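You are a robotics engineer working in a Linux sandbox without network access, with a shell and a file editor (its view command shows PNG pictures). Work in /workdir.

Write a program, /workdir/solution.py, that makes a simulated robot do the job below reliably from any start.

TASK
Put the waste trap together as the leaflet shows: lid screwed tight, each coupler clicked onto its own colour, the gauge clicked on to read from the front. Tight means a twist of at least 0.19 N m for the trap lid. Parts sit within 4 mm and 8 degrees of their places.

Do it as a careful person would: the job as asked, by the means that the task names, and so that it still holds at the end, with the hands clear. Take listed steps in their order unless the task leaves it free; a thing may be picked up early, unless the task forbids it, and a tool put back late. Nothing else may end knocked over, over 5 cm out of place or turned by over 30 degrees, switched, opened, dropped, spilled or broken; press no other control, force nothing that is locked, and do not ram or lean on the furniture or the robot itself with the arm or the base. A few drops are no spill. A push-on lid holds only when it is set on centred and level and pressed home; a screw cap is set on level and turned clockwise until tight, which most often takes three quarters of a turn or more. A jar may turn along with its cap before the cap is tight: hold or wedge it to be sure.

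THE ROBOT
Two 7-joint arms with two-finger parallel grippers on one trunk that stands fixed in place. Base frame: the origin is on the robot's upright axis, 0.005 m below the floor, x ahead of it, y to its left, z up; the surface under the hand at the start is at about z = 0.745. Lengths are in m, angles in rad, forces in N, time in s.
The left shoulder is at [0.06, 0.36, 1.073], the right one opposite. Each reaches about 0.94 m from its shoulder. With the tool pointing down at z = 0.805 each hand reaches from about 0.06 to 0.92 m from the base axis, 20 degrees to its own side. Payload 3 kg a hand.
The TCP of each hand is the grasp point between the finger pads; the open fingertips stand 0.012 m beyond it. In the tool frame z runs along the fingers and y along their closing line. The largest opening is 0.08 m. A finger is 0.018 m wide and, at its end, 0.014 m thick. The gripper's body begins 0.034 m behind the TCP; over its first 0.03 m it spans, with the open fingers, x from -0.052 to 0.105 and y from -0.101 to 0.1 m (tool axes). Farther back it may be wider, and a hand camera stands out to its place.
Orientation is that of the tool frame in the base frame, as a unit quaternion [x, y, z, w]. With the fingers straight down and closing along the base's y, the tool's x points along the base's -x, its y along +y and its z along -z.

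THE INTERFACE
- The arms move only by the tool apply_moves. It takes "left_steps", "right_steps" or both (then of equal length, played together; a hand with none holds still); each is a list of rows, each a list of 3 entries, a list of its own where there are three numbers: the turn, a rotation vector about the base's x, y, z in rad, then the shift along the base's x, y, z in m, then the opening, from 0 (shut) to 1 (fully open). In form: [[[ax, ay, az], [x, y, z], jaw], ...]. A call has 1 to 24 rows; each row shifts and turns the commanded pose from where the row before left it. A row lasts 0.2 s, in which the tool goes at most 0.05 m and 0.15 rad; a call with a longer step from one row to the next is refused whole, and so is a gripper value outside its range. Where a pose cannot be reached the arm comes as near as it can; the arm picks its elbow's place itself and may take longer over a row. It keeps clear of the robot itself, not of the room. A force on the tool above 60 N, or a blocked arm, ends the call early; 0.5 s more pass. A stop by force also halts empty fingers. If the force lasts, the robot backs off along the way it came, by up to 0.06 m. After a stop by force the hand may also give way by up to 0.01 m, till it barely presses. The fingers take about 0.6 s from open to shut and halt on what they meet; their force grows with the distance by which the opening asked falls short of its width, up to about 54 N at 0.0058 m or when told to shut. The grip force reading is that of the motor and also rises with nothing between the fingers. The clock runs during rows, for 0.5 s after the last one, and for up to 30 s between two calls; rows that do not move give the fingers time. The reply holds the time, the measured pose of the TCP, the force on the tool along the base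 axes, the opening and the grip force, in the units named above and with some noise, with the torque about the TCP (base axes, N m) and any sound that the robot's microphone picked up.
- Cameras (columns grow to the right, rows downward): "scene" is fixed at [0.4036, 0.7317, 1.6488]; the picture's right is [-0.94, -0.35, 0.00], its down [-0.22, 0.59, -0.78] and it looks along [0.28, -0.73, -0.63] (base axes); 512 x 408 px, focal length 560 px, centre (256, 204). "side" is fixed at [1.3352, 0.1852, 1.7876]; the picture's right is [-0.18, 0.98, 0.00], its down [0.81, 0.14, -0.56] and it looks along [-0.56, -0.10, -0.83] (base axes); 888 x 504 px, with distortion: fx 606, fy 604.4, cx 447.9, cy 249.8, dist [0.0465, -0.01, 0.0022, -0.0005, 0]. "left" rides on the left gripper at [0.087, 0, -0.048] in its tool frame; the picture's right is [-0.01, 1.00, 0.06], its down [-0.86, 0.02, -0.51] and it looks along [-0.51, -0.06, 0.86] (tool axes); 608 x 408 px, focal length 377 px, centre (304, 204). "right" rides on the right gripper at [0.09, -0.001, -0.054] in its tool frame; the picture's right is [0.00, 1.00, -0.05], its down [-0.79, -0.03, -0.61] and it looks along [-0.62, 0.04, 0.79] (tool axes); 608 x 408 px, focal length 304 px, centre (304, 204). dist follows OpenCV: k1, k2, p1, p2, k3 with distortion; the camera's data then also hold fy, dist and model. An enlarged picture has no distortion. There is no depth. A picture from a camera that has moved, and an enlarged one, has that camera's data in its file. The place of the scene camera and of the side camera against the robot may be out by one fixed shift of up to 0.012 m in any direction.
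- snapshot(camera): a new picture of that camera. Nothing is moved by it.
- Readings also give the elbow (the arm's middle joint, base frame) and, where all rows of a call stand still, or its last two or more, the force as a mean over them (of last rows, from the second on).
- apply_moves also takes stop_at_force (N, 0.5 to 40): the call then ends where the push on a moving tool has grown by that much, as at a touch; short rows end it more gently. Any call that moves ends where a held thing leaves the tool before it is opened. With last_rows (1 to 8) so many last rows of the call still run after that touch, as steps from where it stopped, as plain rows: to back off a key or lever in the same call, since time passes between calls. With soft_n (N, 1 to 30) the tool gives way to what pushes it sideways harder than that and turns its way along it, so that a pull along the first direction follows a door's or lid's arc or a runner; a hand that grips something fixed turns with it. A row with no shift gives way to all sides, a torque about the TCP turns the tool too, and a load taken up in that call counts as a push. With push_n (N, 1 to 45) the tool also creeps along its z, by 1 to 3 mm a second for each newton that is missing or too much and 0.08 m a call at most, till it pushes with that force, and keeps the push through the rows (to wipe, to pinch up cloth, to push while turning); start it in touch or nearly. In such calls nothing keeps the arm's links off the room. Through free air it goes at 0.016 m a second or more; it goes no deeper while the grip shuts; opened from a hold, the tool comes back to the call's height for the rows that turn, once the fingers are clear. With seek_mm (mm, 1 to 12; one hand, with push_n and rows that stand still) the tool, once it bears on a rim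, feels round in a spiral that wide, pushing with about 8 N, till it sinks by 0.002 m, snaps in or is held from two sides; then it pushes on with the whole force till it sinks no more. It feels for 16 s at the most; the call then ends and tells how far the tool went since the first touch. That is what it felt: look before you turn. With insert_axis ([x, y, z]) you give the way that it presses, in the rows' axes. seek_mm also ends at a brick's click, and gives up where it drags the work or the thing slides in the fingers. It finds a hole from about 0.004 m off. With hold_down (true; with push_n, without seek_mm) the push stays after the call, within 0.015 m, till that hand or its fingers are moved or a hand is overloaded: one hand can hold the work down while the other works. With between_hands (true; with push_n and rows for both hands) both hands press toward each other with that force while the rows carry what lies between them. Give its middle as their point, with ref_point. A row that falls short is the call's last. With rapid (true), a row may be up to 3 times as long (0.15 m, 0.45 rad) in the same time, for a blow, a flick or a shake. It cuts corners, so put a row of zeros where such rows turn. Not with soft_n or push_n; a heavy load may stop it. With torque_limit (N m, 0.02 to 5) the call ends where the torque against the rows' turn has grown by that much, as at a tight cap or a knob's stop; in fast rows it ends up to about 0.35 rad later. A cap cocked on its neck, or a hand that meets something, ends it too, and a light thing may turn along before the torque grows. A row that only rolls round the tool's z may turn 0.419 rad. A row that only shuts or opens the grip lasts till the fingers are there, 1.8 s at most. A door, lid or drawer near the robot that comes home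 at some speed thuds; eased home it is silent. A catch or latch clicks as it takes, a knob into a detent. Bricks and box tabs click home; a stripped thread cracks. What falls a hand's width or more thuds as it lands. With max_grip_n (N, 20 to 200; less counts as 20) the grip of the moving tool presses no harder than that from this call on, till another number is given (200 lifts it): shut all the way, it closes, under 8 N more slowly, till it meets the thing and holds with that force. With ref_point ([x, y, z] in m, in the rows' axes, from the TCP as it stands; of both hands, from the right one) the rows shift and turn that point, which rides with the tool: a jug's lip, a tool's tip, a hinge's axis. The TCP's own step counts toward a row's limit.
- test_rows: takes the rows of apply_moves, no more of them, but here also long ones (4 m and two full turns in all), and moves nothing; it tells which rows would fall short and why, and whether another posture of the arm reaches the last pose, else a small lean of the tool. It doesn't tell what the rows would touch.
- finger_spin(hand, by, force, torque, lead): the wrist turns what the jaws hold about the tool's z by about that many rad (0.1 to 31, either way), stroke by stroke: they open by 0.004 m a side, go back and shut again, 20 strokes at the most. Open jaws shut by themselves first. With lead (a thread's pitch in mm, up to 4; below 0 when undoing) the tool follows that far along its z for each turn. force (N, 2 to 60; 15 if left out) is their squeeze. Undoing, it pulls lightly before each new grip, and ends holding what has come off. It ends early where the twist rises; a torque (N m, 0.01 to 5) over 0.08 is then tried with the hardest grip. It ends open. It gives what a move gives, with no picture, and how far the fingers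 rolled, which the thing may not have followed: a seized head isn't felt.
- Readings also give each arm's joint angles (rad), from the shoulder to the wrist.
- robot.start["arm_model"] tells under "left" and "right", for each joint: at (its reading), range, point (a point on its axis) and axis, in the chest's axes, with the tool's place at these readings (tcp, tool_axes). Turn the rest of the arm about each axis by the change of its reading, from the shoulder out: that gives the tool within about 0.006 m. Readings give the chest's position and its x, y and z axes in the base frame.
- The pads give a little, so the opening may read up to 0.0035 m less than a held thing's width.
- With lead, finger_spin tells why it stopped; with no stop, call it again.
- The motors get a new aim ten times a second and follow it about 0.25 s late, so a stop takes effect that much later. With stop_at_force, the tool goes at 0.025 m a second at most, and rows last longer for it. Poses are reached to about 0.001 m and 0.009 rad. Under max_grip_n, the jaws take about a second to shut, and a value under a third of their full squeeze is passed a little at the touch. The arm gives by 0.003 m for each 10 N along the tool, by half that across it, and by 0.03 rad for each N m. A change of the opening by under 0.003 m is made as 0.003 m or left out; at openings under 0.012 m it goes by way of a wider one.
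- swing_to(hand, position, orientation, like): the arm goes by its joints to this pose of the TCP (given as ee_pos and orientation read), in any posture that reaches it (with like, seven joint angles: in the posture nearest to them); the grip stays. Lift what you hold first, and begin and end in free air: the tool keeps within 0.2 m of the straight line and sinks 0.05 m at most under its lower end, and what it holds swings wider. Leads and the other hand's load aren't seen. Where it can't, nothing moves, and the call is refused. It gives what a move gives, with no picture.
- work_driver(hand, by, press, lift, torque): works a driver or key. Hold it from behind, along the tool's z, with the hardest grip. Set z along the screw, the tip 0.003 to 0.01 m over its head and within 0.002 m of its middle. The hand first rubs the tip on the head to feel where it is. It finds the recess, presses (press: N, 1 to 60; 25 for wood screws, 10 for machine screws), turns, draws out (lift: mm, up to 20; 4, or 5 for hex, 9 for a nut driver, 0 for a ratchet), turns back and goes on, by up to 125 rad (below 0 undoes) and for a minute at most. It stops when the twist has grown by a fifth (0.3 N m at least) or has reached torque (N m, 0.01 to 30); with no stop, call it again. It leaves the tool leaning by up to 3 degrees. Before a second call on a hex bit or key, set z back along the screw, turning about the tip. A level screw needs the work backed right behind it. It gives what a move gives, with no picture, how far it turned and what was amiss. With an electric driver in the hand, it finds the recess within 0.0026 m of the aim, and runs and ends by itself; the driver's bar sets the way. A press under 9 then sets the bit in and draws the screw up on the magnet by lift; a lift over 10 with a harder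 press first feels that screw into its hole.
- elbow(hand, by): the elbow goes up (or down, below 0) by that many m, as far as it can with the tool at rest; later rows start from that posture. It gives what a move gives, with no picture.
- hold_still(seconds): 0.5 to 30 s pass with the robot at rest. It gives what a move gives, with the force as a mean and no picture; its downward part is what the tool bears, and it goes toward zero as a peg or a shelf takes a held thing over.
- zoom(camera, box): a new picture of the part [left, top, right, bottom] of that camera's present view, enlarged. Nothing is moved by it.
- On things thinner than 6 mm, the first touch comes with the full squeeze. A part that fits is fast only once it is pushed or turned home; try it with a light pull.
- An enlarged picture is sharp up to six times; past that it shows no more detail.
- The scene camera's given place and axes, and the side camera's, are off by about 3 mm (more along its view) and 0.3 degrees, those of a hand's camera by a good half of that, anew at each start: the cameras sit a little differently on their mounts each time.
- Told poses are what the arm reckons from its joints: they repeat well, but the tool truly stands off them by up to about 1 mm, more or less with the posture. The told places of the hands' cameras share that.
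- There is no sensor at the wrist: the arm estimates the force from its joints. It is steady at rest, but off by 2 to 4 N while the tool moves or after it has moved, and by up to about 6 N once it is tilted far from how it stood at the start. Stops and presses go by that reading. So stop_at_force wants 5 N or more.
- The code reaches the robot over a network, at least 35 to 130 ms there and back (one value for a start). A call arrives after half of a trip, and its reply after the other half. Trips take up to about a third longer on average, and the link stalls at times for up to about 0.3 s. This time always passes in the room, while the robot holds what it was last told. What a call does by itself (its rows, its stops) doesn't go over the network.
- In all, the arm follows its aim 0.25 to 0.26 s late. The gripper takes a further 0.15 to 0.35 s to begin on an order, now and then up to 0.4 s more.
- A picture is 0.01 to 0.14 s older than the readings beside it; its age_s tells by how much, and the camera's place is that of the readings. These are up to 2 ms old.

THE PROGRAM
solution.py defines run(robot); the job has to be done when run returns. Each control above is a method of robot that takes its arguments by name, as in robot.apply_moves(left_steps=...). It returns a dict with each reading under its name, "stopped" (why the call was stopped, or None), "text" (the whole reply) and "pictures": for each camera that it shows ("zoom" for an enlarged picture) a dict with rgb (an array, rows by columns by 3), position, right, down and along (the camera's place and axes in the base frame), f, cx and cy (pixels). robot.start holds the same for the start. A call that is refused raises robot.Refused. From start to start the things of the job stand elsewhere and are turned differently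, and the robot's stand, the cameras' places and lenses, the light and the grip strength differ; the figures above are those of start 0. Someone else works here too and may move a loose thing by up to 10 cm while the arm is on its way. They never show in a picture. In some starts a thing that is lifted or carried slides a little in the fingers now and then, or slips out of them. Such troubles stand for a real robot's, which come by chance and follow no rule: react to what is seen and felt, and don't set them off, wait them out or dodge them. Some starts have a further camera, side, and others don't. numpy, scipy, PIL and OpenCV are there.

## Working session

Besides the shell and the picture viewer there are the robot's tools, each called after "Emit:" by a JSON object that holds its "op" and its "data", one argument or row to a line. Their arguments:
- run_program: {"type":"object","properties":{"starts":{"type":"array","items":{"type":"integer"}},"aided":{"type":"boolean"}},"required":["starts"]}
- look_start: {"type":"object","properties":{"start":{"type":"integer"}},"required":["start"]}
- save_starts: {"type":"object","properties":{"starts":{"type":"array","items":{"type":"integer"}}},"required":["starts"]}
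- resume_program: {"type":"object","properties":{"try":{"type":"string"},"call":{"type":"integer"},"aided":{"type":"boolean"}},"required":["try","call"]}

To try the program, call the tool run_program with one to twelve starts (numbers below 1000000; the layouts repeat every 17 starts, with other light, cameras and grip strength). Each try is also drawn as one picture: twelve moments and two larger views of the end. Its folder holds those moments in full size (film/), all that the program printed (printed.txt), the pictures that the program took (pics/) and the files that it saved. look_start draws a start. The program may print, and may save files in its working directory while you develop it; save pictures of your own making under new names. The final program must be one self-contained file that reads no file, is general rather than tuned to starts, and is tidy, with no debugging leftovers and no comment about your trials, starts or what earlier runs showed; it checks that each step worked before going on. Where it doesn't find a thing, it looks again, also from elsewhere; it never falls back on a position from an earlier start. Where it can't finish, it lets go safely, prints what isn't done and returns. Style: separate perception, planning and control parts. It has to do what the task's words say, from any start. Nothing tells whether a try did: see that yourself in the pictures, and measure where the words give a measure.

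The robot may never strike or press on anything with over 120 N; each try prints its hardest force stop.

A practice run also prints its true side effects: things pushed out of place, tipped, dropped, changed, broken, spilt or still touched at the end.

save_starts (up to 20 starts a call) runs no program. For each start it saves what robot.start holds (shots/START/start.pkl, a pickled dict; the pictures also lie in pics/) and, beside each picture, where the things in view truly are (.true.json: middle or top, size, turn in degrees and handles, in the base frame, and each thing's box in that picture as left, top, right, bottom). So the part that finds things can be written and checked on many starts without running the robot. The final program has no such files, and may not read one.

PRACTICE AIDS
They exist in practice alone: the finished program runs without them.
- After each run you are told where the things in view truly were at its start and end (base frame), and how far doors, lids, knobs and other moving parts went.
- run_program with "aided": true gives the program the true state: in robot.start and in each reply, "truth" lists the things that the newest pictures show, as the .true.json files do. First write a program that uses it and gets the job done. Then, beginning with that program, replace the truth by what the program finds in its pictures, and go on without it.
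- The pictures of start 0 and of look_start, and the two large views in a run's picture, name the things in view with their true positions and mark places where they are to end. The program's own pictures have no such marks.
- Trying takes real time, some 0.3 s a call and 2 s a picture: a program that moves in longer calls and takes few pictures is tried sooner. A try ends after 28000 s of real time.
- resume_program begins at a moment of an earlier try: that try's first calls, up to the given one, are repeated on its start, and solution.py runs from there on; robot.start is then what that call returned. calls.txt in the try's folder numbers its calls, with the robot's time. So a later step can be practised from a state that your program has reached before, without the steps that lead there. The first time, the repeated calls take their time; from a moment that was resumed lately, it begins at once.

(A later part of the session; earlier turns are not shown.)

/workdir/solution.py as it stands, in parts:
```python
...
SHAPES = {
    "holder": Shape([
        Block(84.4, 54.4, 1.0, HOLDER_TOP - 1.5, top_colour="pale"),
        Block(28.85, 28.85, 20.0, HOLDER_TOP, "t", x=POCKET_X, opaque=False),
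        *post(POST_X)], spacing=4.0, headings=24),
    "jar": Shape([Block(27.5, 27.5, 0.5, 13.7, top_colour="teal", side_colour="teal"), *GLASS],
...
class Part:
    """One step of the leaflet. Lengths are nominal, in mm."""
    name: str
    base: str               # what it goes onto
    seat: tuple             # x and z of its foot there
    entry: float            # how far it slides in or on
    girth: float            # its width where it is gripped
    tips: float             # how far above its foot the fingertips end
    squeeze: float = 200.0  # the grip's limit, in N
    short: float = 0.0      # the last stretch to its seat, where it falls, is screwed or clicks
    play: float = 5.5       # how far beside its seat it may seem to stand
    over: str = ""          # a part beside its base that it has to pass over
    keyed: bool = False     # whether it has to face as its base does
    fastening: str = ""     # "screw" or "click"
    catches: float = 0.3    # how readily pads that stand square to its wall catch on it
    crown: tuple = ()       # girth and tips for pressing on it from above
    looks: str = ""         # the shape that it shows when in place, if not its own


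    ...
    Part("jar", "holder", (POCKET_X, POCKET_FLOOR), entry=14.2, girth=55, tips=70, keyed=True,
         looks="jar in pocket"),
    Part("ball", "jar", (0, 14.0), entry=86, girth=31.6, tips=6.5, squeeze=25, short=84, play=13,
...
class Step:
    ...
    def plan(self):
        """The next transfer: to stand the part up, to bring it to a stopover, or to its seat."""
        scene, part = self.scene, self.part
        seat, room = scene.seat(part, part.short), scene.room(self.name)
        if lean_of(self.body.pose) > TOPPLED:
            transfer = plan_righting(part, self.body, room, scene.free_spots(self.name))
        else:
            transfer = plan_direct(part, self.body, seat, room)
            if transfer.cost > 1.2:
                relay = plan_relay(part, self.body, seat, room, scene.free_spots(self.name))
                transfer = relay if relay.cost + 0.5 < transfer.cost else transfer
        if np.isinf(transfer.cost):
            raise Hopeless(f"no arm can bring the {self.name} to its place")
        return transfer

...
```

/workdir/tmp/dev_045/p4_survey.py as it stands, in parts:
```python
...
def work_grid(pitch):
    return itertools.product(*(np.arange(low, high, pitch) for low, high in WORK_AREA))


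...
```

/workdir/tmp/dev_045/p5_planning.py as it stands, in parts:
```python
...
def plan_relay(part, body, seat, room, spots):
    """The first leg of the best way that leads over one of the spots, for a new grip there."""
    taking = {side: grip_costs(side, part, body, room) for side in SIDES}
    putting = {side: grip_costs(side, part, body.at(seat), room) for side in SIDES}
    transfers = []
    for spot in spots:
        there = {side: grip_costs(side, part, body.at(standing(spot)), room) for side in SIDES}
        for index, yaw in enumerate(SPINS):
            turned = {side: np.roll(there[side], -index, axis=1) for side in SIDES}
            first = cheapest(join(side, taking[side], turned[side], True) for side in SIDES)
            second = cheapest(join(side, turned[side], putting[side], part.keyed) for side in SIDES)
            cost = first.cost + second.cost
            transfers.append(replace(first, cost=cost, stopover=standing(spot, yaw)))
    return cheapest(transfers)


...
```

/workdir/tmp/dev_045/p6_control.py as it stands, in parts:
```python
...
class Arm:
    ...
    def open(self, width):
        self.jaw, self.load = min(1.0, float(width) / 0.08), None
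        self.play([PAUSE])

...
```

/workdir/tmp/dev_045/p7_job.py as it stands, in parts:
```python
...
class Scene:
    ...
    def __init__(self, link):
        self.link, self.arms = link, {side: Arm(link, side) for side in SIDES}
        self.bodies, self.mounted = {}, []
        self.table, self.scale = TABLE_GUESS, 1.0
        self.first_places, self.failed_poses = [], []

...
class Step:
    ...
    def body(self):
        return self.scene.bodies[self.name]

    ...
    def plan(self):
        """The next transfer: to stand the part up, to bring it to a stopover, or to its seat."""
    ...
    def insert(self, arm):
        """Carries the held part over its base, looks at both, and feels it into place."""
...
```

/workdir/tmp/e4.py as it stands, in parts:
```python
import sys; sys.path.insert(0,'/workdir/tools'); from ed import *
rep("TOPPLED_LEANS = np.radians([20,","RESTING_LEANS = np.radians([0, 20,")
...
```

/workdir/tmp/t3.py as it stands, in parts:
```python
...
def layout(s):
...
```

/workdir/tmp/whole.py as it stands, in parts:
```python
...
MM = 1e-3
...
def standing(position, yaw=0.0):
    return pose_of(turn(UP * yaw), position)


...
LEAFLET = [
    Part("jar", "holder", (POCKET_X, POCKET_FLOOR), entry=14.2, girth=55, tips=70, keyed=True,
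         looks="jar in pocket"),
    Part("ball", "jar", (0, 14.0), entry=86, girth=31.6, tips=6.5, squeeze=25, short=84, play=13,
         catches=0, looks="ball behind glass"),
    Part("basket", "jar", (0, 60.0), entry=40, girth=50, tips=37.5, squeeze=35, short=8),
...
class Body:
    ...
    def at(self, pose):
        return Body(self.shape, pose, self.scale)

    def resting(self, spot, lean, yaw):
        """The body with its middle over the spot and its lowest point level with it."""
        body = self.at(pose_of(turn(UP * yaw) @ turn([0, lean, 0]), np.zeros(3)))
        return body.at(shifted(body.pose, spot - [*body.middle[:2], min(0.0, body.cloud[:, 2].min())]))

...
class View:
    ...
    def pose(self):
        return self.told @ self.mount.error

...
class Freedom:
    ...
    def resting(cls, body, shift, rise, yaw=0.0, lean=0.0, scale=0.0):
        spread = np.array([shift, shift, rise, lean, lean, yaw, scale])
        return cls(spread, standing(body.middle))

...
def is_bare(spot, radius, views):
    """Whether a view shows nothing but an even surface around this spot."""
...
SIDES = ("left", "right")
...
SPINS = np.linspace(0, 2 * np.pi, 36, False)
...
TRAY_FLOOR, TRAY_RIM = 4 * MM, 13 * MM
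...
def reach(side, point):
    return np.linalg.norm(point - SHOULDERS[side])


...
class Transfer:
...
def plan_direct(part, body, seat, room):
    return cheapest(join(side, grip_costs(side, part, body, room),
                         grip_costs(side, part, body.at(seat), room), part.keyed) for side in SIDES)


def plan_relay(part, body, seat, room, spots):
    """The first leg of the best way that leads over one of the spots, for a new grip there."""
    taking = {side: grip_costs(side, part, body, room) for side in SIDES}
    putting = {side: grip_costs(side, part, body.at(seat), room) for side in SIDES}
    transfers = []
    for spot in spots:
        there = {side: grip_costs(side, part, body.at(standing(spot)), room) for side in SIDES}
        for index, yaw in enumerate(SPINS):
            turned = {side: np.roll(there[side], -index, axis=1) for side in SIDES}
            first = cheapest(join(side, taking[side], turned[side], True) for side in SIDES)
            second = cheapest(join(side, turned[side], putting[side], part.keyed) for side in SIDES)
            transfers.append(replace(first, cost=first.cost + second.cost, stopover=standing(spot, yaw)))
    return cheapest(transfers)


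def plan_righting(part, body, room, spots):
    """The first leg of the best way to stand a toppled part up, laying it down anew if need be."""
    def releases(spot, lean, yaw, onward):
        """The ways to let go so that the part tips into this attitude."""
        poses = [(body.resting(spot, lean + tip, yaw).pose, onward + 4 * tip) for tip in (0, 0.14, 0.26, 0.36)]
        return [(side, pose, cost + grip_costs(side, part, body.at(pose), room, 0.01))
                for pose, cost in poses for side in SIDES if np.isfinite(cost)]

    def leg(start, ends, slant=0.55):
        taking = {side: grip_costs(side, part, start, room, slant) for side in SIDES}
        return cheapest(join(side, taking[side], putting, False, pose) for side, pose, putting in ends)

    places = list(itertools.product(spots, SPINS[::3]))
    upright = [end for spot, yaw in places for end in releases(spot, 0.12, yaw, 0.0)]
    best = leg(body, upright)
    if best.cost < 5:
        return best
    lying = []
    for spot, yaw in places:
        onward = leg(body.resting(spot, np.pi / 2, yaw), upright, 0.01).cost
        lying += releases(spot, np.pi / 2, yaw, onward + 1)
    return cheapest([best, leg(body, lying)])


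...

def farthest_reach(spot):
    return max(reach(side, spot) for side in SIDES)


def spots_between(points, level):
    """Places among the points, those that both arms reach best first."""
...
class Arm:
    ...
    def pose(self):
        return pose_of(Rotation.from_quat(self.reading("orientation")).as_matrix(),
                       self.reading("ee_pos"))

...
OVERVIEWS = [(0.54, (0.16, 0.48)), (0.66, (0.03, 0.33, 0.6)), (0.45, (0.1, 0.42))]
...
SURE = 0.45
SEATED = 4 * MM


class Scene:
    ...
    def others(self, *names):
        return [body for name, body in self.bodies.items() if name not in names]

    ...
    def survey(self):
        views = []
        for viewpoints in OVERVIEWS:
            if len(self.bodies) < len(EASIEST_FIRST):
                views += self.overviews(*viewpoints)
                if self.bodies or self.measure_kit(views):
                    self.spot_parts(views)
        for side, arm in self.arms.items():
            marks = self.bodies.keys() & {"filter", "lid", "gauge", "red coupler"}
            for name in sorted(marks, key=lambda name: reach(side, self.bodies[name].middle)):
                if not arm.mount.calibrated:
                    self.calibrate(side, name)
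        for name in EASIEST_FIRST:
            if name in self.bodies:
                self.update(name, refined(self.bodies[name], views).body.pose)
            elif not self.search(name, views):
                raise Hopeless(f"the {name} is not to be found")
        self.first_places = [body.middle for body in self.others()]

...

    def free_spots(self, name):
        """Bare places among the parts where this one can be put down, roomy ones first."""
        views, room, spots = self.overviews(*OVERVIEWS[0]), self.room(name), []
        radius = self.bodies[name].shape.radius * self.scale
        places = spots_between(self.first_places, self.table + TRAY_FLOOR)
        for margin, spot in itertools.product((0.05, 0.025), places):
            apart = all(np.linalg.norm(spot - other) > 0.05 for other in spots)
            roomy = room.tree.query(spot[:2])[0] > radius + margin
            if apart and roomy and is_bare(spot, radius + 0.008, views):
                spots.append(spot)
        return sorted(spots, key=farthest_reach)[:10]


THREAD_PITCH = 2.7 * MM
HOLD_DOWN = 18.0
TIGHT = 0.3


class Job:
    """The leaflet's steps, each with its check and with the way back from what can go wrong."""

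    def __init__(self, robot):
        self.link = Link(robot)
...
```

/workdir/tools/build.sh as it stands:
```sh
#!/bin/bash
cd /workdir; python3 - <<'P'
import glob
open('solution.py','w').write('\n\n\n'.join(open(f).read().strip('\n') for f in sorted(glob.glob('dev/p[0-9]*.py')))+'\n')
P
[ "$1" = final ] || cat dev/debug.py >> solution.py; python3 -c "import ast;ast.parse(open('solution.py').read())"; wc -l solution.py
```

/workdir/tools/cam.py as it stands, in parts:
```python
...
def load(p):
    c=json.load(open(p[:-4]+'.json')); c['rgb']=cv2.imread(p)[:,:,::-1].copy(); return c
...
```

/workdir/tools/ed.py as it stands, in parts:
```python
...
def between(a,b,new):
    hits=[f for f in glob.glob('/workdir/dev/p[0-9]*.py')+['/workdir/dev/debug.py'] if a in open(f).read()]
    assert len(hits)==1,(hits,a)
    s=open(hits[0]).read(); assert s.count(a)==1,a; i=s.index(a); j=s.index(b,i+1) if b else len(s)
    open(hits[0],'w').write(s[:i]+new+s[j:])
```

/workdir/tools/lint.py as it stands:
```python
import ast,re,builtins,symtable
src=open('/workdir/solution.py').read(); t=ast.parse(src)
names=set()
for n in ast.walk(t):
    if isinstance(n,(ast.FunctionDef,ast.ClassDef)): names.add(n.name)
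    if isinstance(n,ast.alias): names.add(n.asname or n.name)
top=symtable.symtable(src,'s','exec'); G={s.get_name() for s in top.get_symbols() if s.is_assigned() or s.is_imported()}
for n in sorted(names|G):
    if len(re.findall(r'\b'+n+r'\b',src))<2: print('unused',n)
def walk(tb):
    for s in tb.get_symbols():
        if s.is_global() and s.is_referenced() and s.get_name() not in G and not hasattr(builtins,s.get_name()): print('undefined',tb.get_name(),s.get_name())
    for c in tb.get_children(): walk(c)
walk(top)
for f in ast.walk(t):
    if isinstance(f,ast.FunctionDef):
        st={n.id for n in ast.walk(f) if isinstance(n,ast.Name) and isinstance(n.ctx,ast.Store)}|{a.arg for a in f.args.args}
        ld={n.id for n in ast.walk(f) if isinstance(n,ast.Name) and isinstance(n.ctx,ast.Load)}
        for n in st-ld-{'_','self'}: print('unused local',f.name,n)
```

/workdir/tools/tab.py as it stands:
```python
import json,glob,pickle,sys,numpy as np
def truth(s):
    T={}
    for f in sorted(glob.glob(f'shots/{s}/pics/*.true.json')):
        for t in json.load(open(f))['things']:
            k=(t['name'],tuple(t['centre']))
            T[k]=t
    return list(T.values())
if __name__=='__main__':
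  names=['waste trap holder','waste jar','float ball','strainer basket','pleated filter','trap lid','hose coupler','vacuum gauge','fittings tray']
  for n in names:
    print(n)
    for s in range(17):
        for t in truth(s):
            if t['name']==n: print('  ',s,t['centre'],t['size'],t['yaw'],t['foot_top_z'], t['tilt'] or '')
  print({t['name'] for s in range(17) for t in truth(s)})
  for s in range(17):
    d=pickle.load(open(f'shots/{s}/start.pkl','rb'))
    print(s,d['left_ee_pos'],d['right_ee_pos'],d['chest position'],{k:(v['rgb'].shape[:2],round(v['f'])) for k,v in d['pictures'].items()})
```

View /workdir/runs/045_start123/film.png

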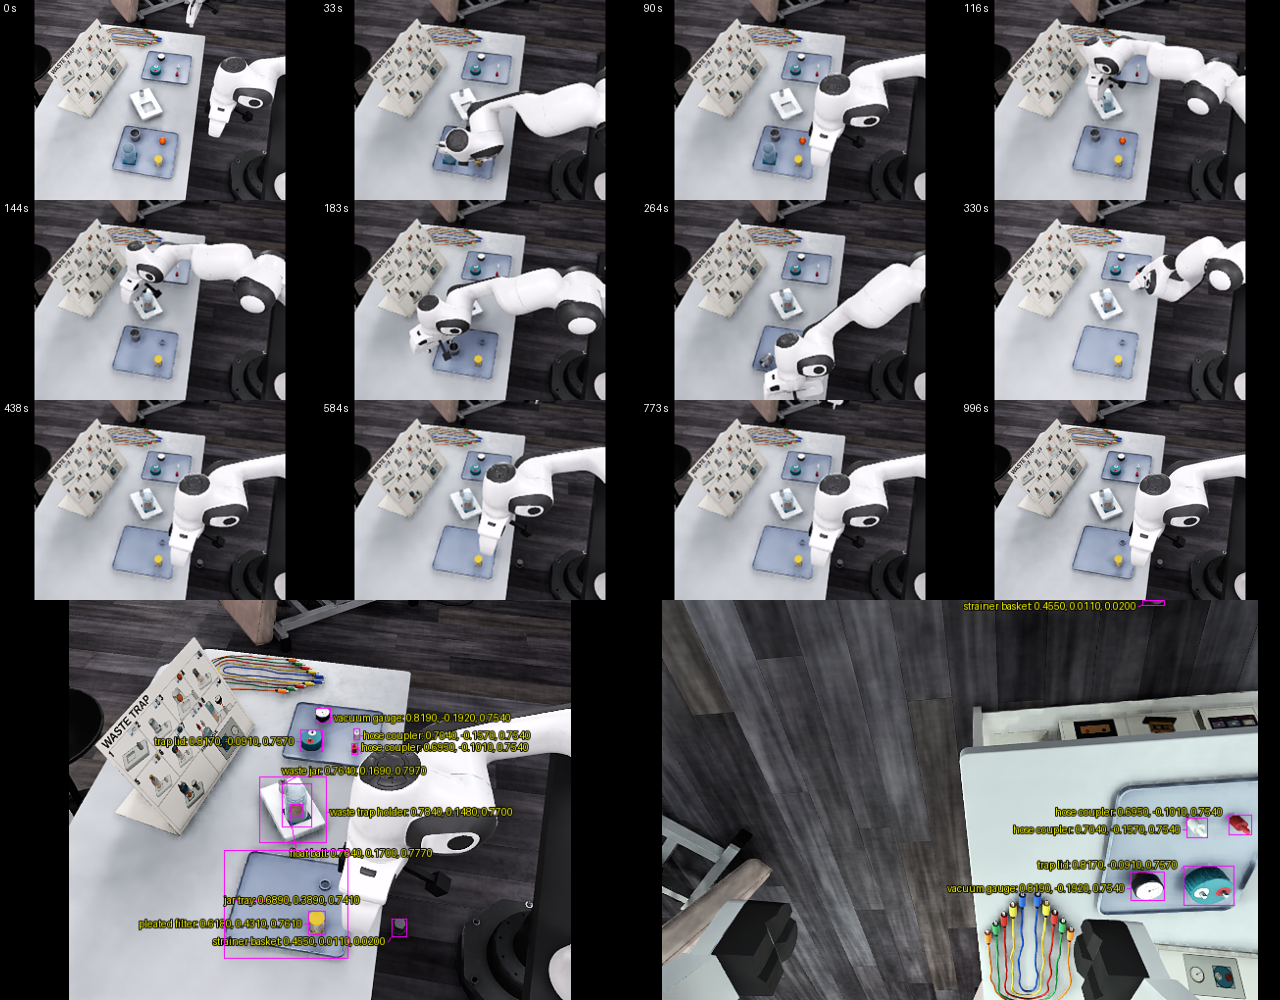

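```bash
cd /workdir; cat > tmp/s1.py <<'E'
import glob,re
for f in sorted(glob.glob('runs/0[2-4]*/log.txt')):
    L=open(f).read().split('\n'); plan=''
    for i,l in enumerate(L):
        if 'PLAN' in l: plan=l; 
        if ' close ' in l: c=l.split()[0]
        if 'left the tool' in l:
            nm=plan.split('PLAN ')[1].split(' left')[0].split(' right')[0]
            ins=[x for x in L[i:] if 'INSPECT '+nm in x][:1]
            print(f[5:-8],'|',plan.split('PLAN ')[1],'| call+%d'%(int(l.split()[0])-int(c)),re.findall(r'row \d+',l),'thud' in l or 'thud' in L[i+2],'|',ins[0].split('INSPECT')[1][-60:] if ins else '')
E
python3 tmp/s1.py; echo; for f in runs/041*/log.txt runs/044*/log.txt; do echo $f $(grep PLAN $f | grep via | sed 's/.*PLAN//;s/tilt.*via//'); done
```

```text
022_start16 | basket left tilt 0.0 cost 0.0  | call+1 ['row 7'] True | 
022_start16 | basket left tilt 0.0 cost 0.0  | call+1 ['row 7'] False | 
023_start102 | jar left tilt -0.7 cost 1.3 via [ 705. -105.] | call+1 ['row 4'] False |  jar True ['0.72', '0.71'] err [-0.  -0.1 -0.3] dy-0.4
033_start104 | basket left tilt -0.2 cost 0.1  | call+1 ['row 7'] True | False ['0.02', '0.02'] err [ 56.4 -79.9  -3.8] lean 88.1/109
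033_start105 | jar left tilt -0.5 cost 0.6  | call+1 ['row 8'] False | e ['0.74', '0.73'] err [ 0.4  1.2 -0.9] dy-92.5 lean 90.0/90
038_start104 | basket left tilt -0.2 cost 0.1  | call+2 ['row 5'] False |  basket True 0.54 err [ 1.4  0.  -0.2] lean 84.6/84
041_start303 | basket right tilt -0.8 cost 1.6  | call+3 ['row 7'] True |  basket False 0.06 at [594.3 338.7 780. ] y-90
041_start304 | jar left tilt -0.2 cost 0.1  | call+2 ['row 4'] False |  jar True 0.78 at [704.9 597.1 791.1] y-78
041_start306 | basket right tilt -0.5 cost 0.8  | call+2 ['row 4'] False |  basket True 0.63 at [873.4   4.3 772.2] y67
041_start306 | gauge right tilt 0.2 cost 0.3  | call+2 ['row 5'] True |  gauge True 0.92 at [ 678.5 -516.   762.5] y90
045_start121 | gauge left tilt 0.2 cost 0.3  | call+2 ['row 7'] True | auge False 0.08 err [800.7 -97.8 738.8] dy-112.0 lean 0.0/90
045_start123 | basket left tilt -0.2 cost 0.1  | call+2 ['row 4'] False |  basket False 0.08 err [-159.4  238.4    7.6] lean 54.0/84
045_start123 | basket left tilt -0.2 cost 0.2  | call+2 ['row 4'] True |  basket False 0.05 err [  70.5 -175.4  744.2] lean 54.0/180

runs/041_start300/log.txt
runs/041_start301/log.txt jar left [705. -45.] lean 0
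runs/041_start302/log.txt
runs/041_start303/log.txt jar left [ 675. -165.] lean 0
runs/041_start304/log.txt gauge right [630. 120.] lean 0
runs/041_start305/log.txt lid right [690. 30.] lean 0 gauge right [735. -90.] lean 0
runs/041_start306/log.txt jar left [ 690. -120.] lean 0 basket left [ 682. -124.6] lean 22 gauge right [750. 30.6] lean 111 gauge left [703.4 -89.1] lean 7
runs/041_start307/log.txt jar left [ 690. -105.] lean 0
runs/041_start308/log.txt gauge right [660. 75.] lean 0
runs/041_start309/log.txt
runs/041_start310/log.txt
runs/041_start311/log.txt white coupler right [645. 0.] lean 0
runs/044_start123/log.txt gauge right [630. 75.] lean 0
runs/044_start301/log.txt jar left [705. -45.] lean 0
runs/044_start303/log.txt jar left [ 675. -165.] lean 0 basket left [705. -60.] lean 0
runs/044_start305/log.txt lid right [690. 45.] lean 0 gauge right [735. -90.] lean 0 gauge right [735. -90.] lean 0
runs/044_start307/log.txt jar left [ 690. -105.] lean 0
runs/044_start310/log.txt red coupler right [660. -67.7] lean 28 gauge right [630. 75.] lean 0
```

```bash
cd /workdir; cat tmp/t3.py; ls shots | tr '\n' ' '; python3 - <<'E'
import json,glob
f=sorted(glob.glob('shots/3/**/*.true.json',recursive=True))
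print(f)
for t in json.load(open([x for x in f if 'scene' in x][0])):
    print({k:t[k] for k in t if k!='box'})
E
```

```text
import sys; sys.path.insert(0,'tools')
from lib import *
from tab import truth
def layout(s):
    T={}; C=[]
    ts=truth(s)
    for f in glob.glob(f'runs/01[48]_start{s}/data.pkl'): ts+=[t for t in pickle.load(open(f,'rb'))[1].values()]
    for t in ts:
        if t['name']=='hose coupler': C.append(t)
        else: T[t['name']]=t
    C.sort(key=lambda t:t['centre'][1]); T['white'],T['red']=C[0],C[-1]
    sc=T['waste trap holder']['size'][0]/0.170
    return {NAMES[n]:Body(SHAPES[NAMES[n]],standing([*t['centre'][:2],t['foot_top_z'][0]],np.radians(t['yaw'])),sc) for n,t in T.items() if n in NAMES}
if __name__=='__main__':
  for s in map(int,sys.argv[1:]):
    B=layout(s); table=B['holder'].pose[2,3]; B0=list(B.values()); out='%d:'%s; t0=time.time()
    for p in LEAFLET:
        base=B[p.base]; seat=pose_of(base.pose[:3,:3],base.world(np.array([p.seat[0],0,p.seat[1]])*MM))
        room=Room([b for n,b in B.items() if n!=p.name],table,[]); rel=shifted(seat,UP*p.short*MM*base.scale)
        t=plan_direct(p,B[p.name],rel,room); out+=' | %s %s %.1f c%.1f'%(p.name[:3],t.side[:1],(TILTS[t.grip[0]] if t.grip else 9),t.cost)
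        if t.cost>1.2:
            sp=[]
            for q in spots_between([b.middle for b in B0],table+0.004):
                if room.tree.query(q[:2])[0]>0.06 and all(np.linalg.norm(q-o)>0.06 for o in sp): sp.append(q)
            r=plan_relay(p,B[p.name],rel,room,sp[:6]); out+=' RELAY %s %.1f c%.1f'%(r.side[:1],(TILTS[r.grip[0]] if r.grip else 9),r.cost)+(str(r.stopover[:2,3]) if r.stopover is not None else '')
        B[p.name]=B[p.name].at(seat@standing([0,0,0],0.31*(p.name=='lid')))
        if p.name=='lid':
            k,l=plan_stroke(p,B['lid'],room); out+=' stroke %s %.1f %.1f'%(k.side[:1],(TILTS[k.grip[0]] if k.grip else 9),l)
    print(out,'t%.0f'%(time.time()-t0),flush=True)
0 1 10 1000 11 12 13 14 15 16 17 19 2 200 20004 201 202 203 204 205 206 207 208 209 210 211 212 213 214 215 216 217 218 219 220 221 222 223 224 225 226 227 228 229 230 231 232 233 234 235 236 237 238 239 240 241 242 243 244 245 246 247 248 249 250 251 252 253 254 255 256 257 258 259 3 4 5 555555 6 7 8 9 ['shots/3/pics/000_left.true.json', 'shots/3/pics/000_right.true.json', 'shots/3/pics/000_scene.true.json', 'shots/3/pics/000_side.true.json']Traceback (most recent call last):
  File "<stdin>", line 5, in <module>
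TypeError: string indices must be integers, not 'str'
```

```bash
cd /workdir; cat > tmp/t4.py <<'E'
import sys; sys.path.insert(0,'tools')
import numpy as np
from tab import truth
np.set_printoptions(precision=0,suppress=True,linewidth=200)
for s in list(range(204,221)):
    ts=truth(s); out='%d L%d '%(s,s%17)
    for tr in [t for t in ts if 'tray' in t['name']]:
        c=np.array(tr['centre'][:2]); a=np.radians(tr['yaw']); R=np.array([[np.cos(a),np.sin(a)],[-np.sin(a),np.cos(a)]])
        out+=' | %s %s %s:'%(tr['name'][:3],c*1000,np.array(tr['size'][:2])*1000)
        if s<208:
          for t in ts:
            d=R@(np.array(t['centre'][:2])-c)
            if t is not tr and np.abs(d).max()<0.11: out+=' %s%s'%(t['name'].split()[-1][:3],d*1000)
    h=[t for t in ts if 'holder' in t['name']]
    print(out,'H',np.array(h[0]['centre'][:2])*1000 if h else '')
E
python3 tmp/t4.py
```

```text
204 L0  | fit [ 700. -501.] [236. 251.]: lid[-50.  55.] cou[-59. -61.] cou[ -0. -61.] gau[54. 42.] | jar [834.  31.] [236. 251.]: jar[-54.  60.] bal[ 54. -61.] bas[54. 60.] fil[-55. -61.] H [ 792. -277.]
205 L1  | fit [ 707. -452.] [239. 252.]: lid[-50.  56.] cou[-59. -61.] cou[  1. -61.] gau[54. 42.] | jar [828.  48.] [239. 252.]: jar[-54.  61.] bal[ 55. -60.] bas[55. 60.] fil[-55. -61.] H [ 816. -241.]
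206 L2  | fit [787. -73.] [229. 268.]: lid[-47.  60.] cou[-57. -64.] cou[ -1. -64.] gau[53. 45.] | jar [712. 449.] [229. 268.]: jar[-53.  64.] bal[ 52. -65.] bas[52. 64.] fil[-53. -65.] H [777. 228.]
207 L3  | fit [ 669. -418.] [231. 260.]: lid[-48.  58.] cou[-58. -62.] cou[ -0. -63.] gau[54. 43.] H [ 789. -141.]
208 L4  | jar [689. 389.] [228. 264.]: | fit [ 767. -147.] [228. 264.]: H [784. 148.]
209 L5  | jar [733. 294.] [232. 257.]: | fit [ 743. -248.] [232. 257.]: H [804.  64.]
210 L6  | fit [ 764. -100.] [227. 266.]: | jar [676. 413.] [227. 266.]: H [763. 157.]
211 L7  | fit [ 782. -111.] [228. 251.]: H [812. 142.]
212 L8  | fit [ 775. -116.] [223. 260.]: | jar [690. 419.] [223. 260.]: H [800. 153.]
213 L9  | jar [643. 511.] [240. 257.]: | fit [768. -23.] [240. 257.]: H [730. 300.]
214 L10  | fit [768.  24.] [230. 253.]: | jar [639. 548.] [230. 253.]: H [741. 271.]
215 L11  | fit [ 784. -313.] [222. 255.]: | jar [758. 227.] [222. 255.]: H [805.  -5.]
216 L12  | fit [ 731. -396.] [223. 257.]: | jar [840. 111.] [223. 257.]: H [ 831. -145.]
217 L13  | jar [752. 288.] [227. 261.]: | fit [ 769. -246.] [227. 261.]: H [821.  -6.]
218 L14  | jar [823.  77.] [232. 263.]: H [ 833. -186.]
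219 L15  | fit [762.  -1.] [225. 268.]: H [748. 267.]
220 L16  | fit [ 825. -111.] [231. 250.]: | jar [699. 399.] [231. 250.]: H [818. 142.]
```

```bash
cd /workdir; cat > tmp/e5.py <<'E'
import sys; sys.path.insert(0,'/workdir/tools'); from ed import *
between('def farthest_reach(spot):',None,'''def is_among(spot, points, margin):
    """Whether the spot lies between the points, or no farther out than the margin."""
    if len(points) < 3:
        return False
    hull = cv2.convexHull(np.array(points, np.float32)[:, :2].copy())
    return cv2.pointPolygonTest(hull, tuple(spot[:2]), True) > -margin


def stopover_places(tray_places, level):
    """Places in the trays and on the open table between them; those nearest both arms first.

    tray_places are where the parts lay in their trays.
    """
    spots = [np.array([x, y, level]) for x, y in work_grid(0.015)]
    spots.sort(key=lambda spot: max(reach(side, spot) for side in SIDES))
    in_trays, in_the_open = [], []
    for spot in spots:
        near = [place for place in tray_places if np.linalg.norm((place - spot)[:2]) < 0.17]
        if is_among(spot, near, 0.03):
            in_trays.append(spot)
        elif is_among(spot, tray_places, 0.04):
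            in_the_open.append(spot)
    return in_trays, in_the_open
''')
between('    def free_spots(self, name):','# =====','''    def free_spots(self, name):
        """Bare places where a part can be put down, each with its risk.

        A tray's rim keeps a part that topples or falls from rolling off the table.
        """
        def pick(places, count):
            spots = []
            for margin, spot in itertools.product((0.05, 0.025), places):
                apart = all(np.linalg.norm(spot - other) > 0.04 for other in spots)
                roomy = room.tree.query(spot[:2])[0] > radius + margin
                if apart and roomy and is_bare(spot, radius + 0.008, views):
                    spots.append(spot)
            return sorted(spots, key=farthest_reach)[:count]

        views, room = self.overviews(*OVERVIEWS[0]), self.room(name)
        radius = self.bodies[name].shape.radius * self.scale
        in_trays, in_the_open = stopover_places(self.tray_places, self.table + TRAY_FLOOR)
        return ([(spot, 0.0) for spot in pick(in_trays, 10)]
                + [(spot, OPEN_TABLE_RISK) for spot in pick(in_the_open, 6)])


''')
rep('''    spots = [np.array([x, y, level]) for x, y in work_grid(0.015)]
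    spots.sort(key=lambda spot: max(reach(side, spot) for side in SIDES))
    in_trays, in_the_open = [], []
    for spot in spots:
''','''    in_trays, in_the_open = [], []
    for spot in sorted((np.array([x, y, level]) for x, y in work_grid(0.015)), key=farthest_reach):
''')
rep('def is_among(','''def farthest_reach(spot):
    return max(reach(side, spot) for side in SIDES)


def is_among(''')
rep("self.first_places, self.failed_poses = [], []","self.tray_places, self.failed_poses = [], []")
rep("self.first_places = [body.middle for body in self.others()]",'self.tray_places = [body.middle for body in self.others("holder")]')
rep("SEATED = 4 * MM\n","SEATED = 4 * MM\nOPEN_TABLE_RISK = 1.0\n")
rep('''    for spot in spots:
        there =''','''    for spot, risk in spots:
        there =''')
rep("cost = first.cost + second.cost\n","cost = first.cost + risk + second.cost\n")
rep('''    places = list(itertools.product(spots, SPINS[::3]))
    upright = [end for spot, yaw in places for end in releases(spot, 0.12, yaw, 0.0)]
''','''    places = list(itertools.product(spots, SPINS[::3]))
    upright = [end for (spot, risk), yaw in places for end in releases(spot, 0.12, yaw, risk)]
''')
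rep('''    for spot, yaw in places:
        onward = leg(body.resting(spot, np.pi / 2, yaw), upright, 0.01).cost
        lying += releases(spot, np.pi / 2, yaw, onward + 1)
''','''    for (spot, risk), yaw in places:
        onward = leg(body.resting(spot, np.pi / 2, yaw), upright, 0.01).cost
        lying += releases(spot, np.pi / 2, yaw, onward + 1 + 2 * risk)
''')
E
python3 tmp/e5.py; tools/build.sh final; python3 tools/lint.py
cat > tmp/t5.py <<'E'
import sys; sys.path.insert(0,'tmp')
from t3 import *
import whole
class S(Scene):
    def __init__(s,B,ts):
        s.bodies=B; s.mounted=[]; s.table=B['holder'].pose[2,3]; s.scale=B['holder'].scale; s.failed_poses=[]; s.tray_places=[b.middle for b in s.others('holder')]
        trays=[t for t in ts if 'tray' in t['name']]
        def bare(spot,r,v):
            if any(np.linalg.norm((b.cloud-spot)[:,:2],axis=1).min()<r+0.005 for b in s.bodies.values()): return False
            if np.linalg.norm((s.ball-spot)[:2])<r+0.013: return False
            for tr in trays:
                a=np.radians(tr['yaw']); d=np.abs(np.array([[np.cos(a),np.sin(a)],[-np.sin(a),np.cos(a)]])@(spot[:2]-tr['centre'][:2]))-np.array(tr['size'][:2])/2+0.004
                if abs(d.max())<r+0.004: return False
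            return True
        s.ball=B['ball'].middle; whole.is_bare=bare
    def overviews(s,*a): return []
if __name__=='__main__':
  for k in map(int,sys.argv[1:]):
    try: B=layout(k); assert len(B)==9
    except Exception: print(k,'incomplete'); continue
    s=S(B,truth(k)); out='L%d:'%(k%17); t0=time.time()
    for p in LEAFLET:
        seat=s.seat(p,p.short); room=s.room(p.name); t=plan_direct(p,B[p.name],seat,room)
        if t.cost>1.2:
            sp=s.free_spots(p.name); out+=' | %s d%.1f'%(p.name[:3],t.cost)
            for risk in (0,1):
                r=plan_relay(p,B[p.name],seat,room,[(q,0) for q,x in sp if (x>0)==risk]); out+=' %s%d c%.1f'%('TO'[risk],sum((x>0)==risk for q,x in sp),r.cost)+(str((r.stopover[:2,3]*1000).round()) if r.stopover is not None and np.isfinite(r.cost) else '')
        B[p.name]=B[p.name].at(s.seat(p)@standing([0,0,0],0.31*k*(p.name=='lid')))
    print(out,'t%.0f'%(time.time()-t0),flush=True)
E
(python3 tmp/t5.py 0 1 2 3 4 5 6 7 8 > tmp/a.txt & python3 tmp/t5.py 9 10 11 12 13 14 15 16 > tmp/b.txt; wait); cat tmp/a.txt tmp/b.txt
```

```text
2150 solution.py
unused run
unused local outline eye
unused local fasten_as_held arm
unused local clear_fingers arm
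L0: | jar dinf T0 cinf O6 c1.4[ 690. -135.] t4
L1: | jar dinf T0 cinf O6 c1.1[735. -90.] t4
L2: | gau dinf T10 c0.4[735. -15.] O6 c0.4[705.  60.] t6
L3: t3
L4: | gau dinf T10 c1.5[675. -90.] O6 c1.5[690.   0.] t7
L5: | whi d1.4 T10 c0.3[ 660. -180.] O6 c0.3[645.   0.] t7
L6: t3
L7: | lid d2.1 T10 c2.5[660. 480.] O6 c0.5[675.  45.] | gau d1.8 T10 c0.4[705. -90.] O6 c0.4[675.  30.] t10
L8: | gau d2.2 T10 c0.3[675. -75.] O6 c0.3[675. -60.] t6
L9: | gau dinf T10 c0.4[720.   0.] O6 c0.4[675. 120.] t6
L10: | gau dinf T10 c0.5[690.   0.] O6 c0.5[690. -15.] t7
L11: t3
L12: | jar d1.9 T0 cinf O6 c0.9[705. -45.] | bas d1.4 T6 c1.6[810.  45.] O6 c1.3[705. -60.] t7
L13: t2
L14: | jar dinf T0 cinf O6 c0.8[735. -60.] | bas d1.5 T8 c1.2[795.   0.] O6 c1.2[705.   0.] t7
L15: | gau dinf T10 c0.5[705. -45.] O6 c0.5[675. -45.] t7
L16: | lid dinf T10 cinf O6 c1.5[690.  45.] | gau dinf T10 c1.9[735. -45.] O6 c1.8[690.  30.] t11
```

```bash
cd /workdir; cat > tmp/e6.py <<'E'
import sys; sys.path.insert(0,'/workdir/tools'); from ed import *
rep("OPEN_TABLE_RISK = 1.0\n","")
rep("    def free_spots(self, name):","    def free_spots(self, part):")
rep('''        views, room = self.overviews(*OVERVIEWS[0]), self.room(name)
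        radius = self.bodies[name].shape.radius * self.scale
''','''        views, room = self.overviews(*OVERVIEWS[0]), self.room(part.name)
        radius = SHAPES[part.name].radius * self.scale
''')
rep("(spot, OPEN_TABLE_RISK)","(spot, part.rolls)")
rep("scene.free_spots(self.name)","scene.free_spots(part)",2)
rep('''    crown: tuple = () ''','''    rolls: float = 0.8      # how readily it rolls away where no tray holds it
    crown: tuple = () ''')
rep('''         looks="jar in pocket"),''','''         rolls=0.1, looks="jar in pocket"),''')
E
python3 tmp/e6.py; tools/build.sh final; python3 tools/lint.py; awk 'length>100' solution.py; tools/build.sh
```

```text
2150 solution.py
unused run
unused local outline eye
unused local fasten_as_held arm
unused local clear_fingers arm
2253 solution.py
```

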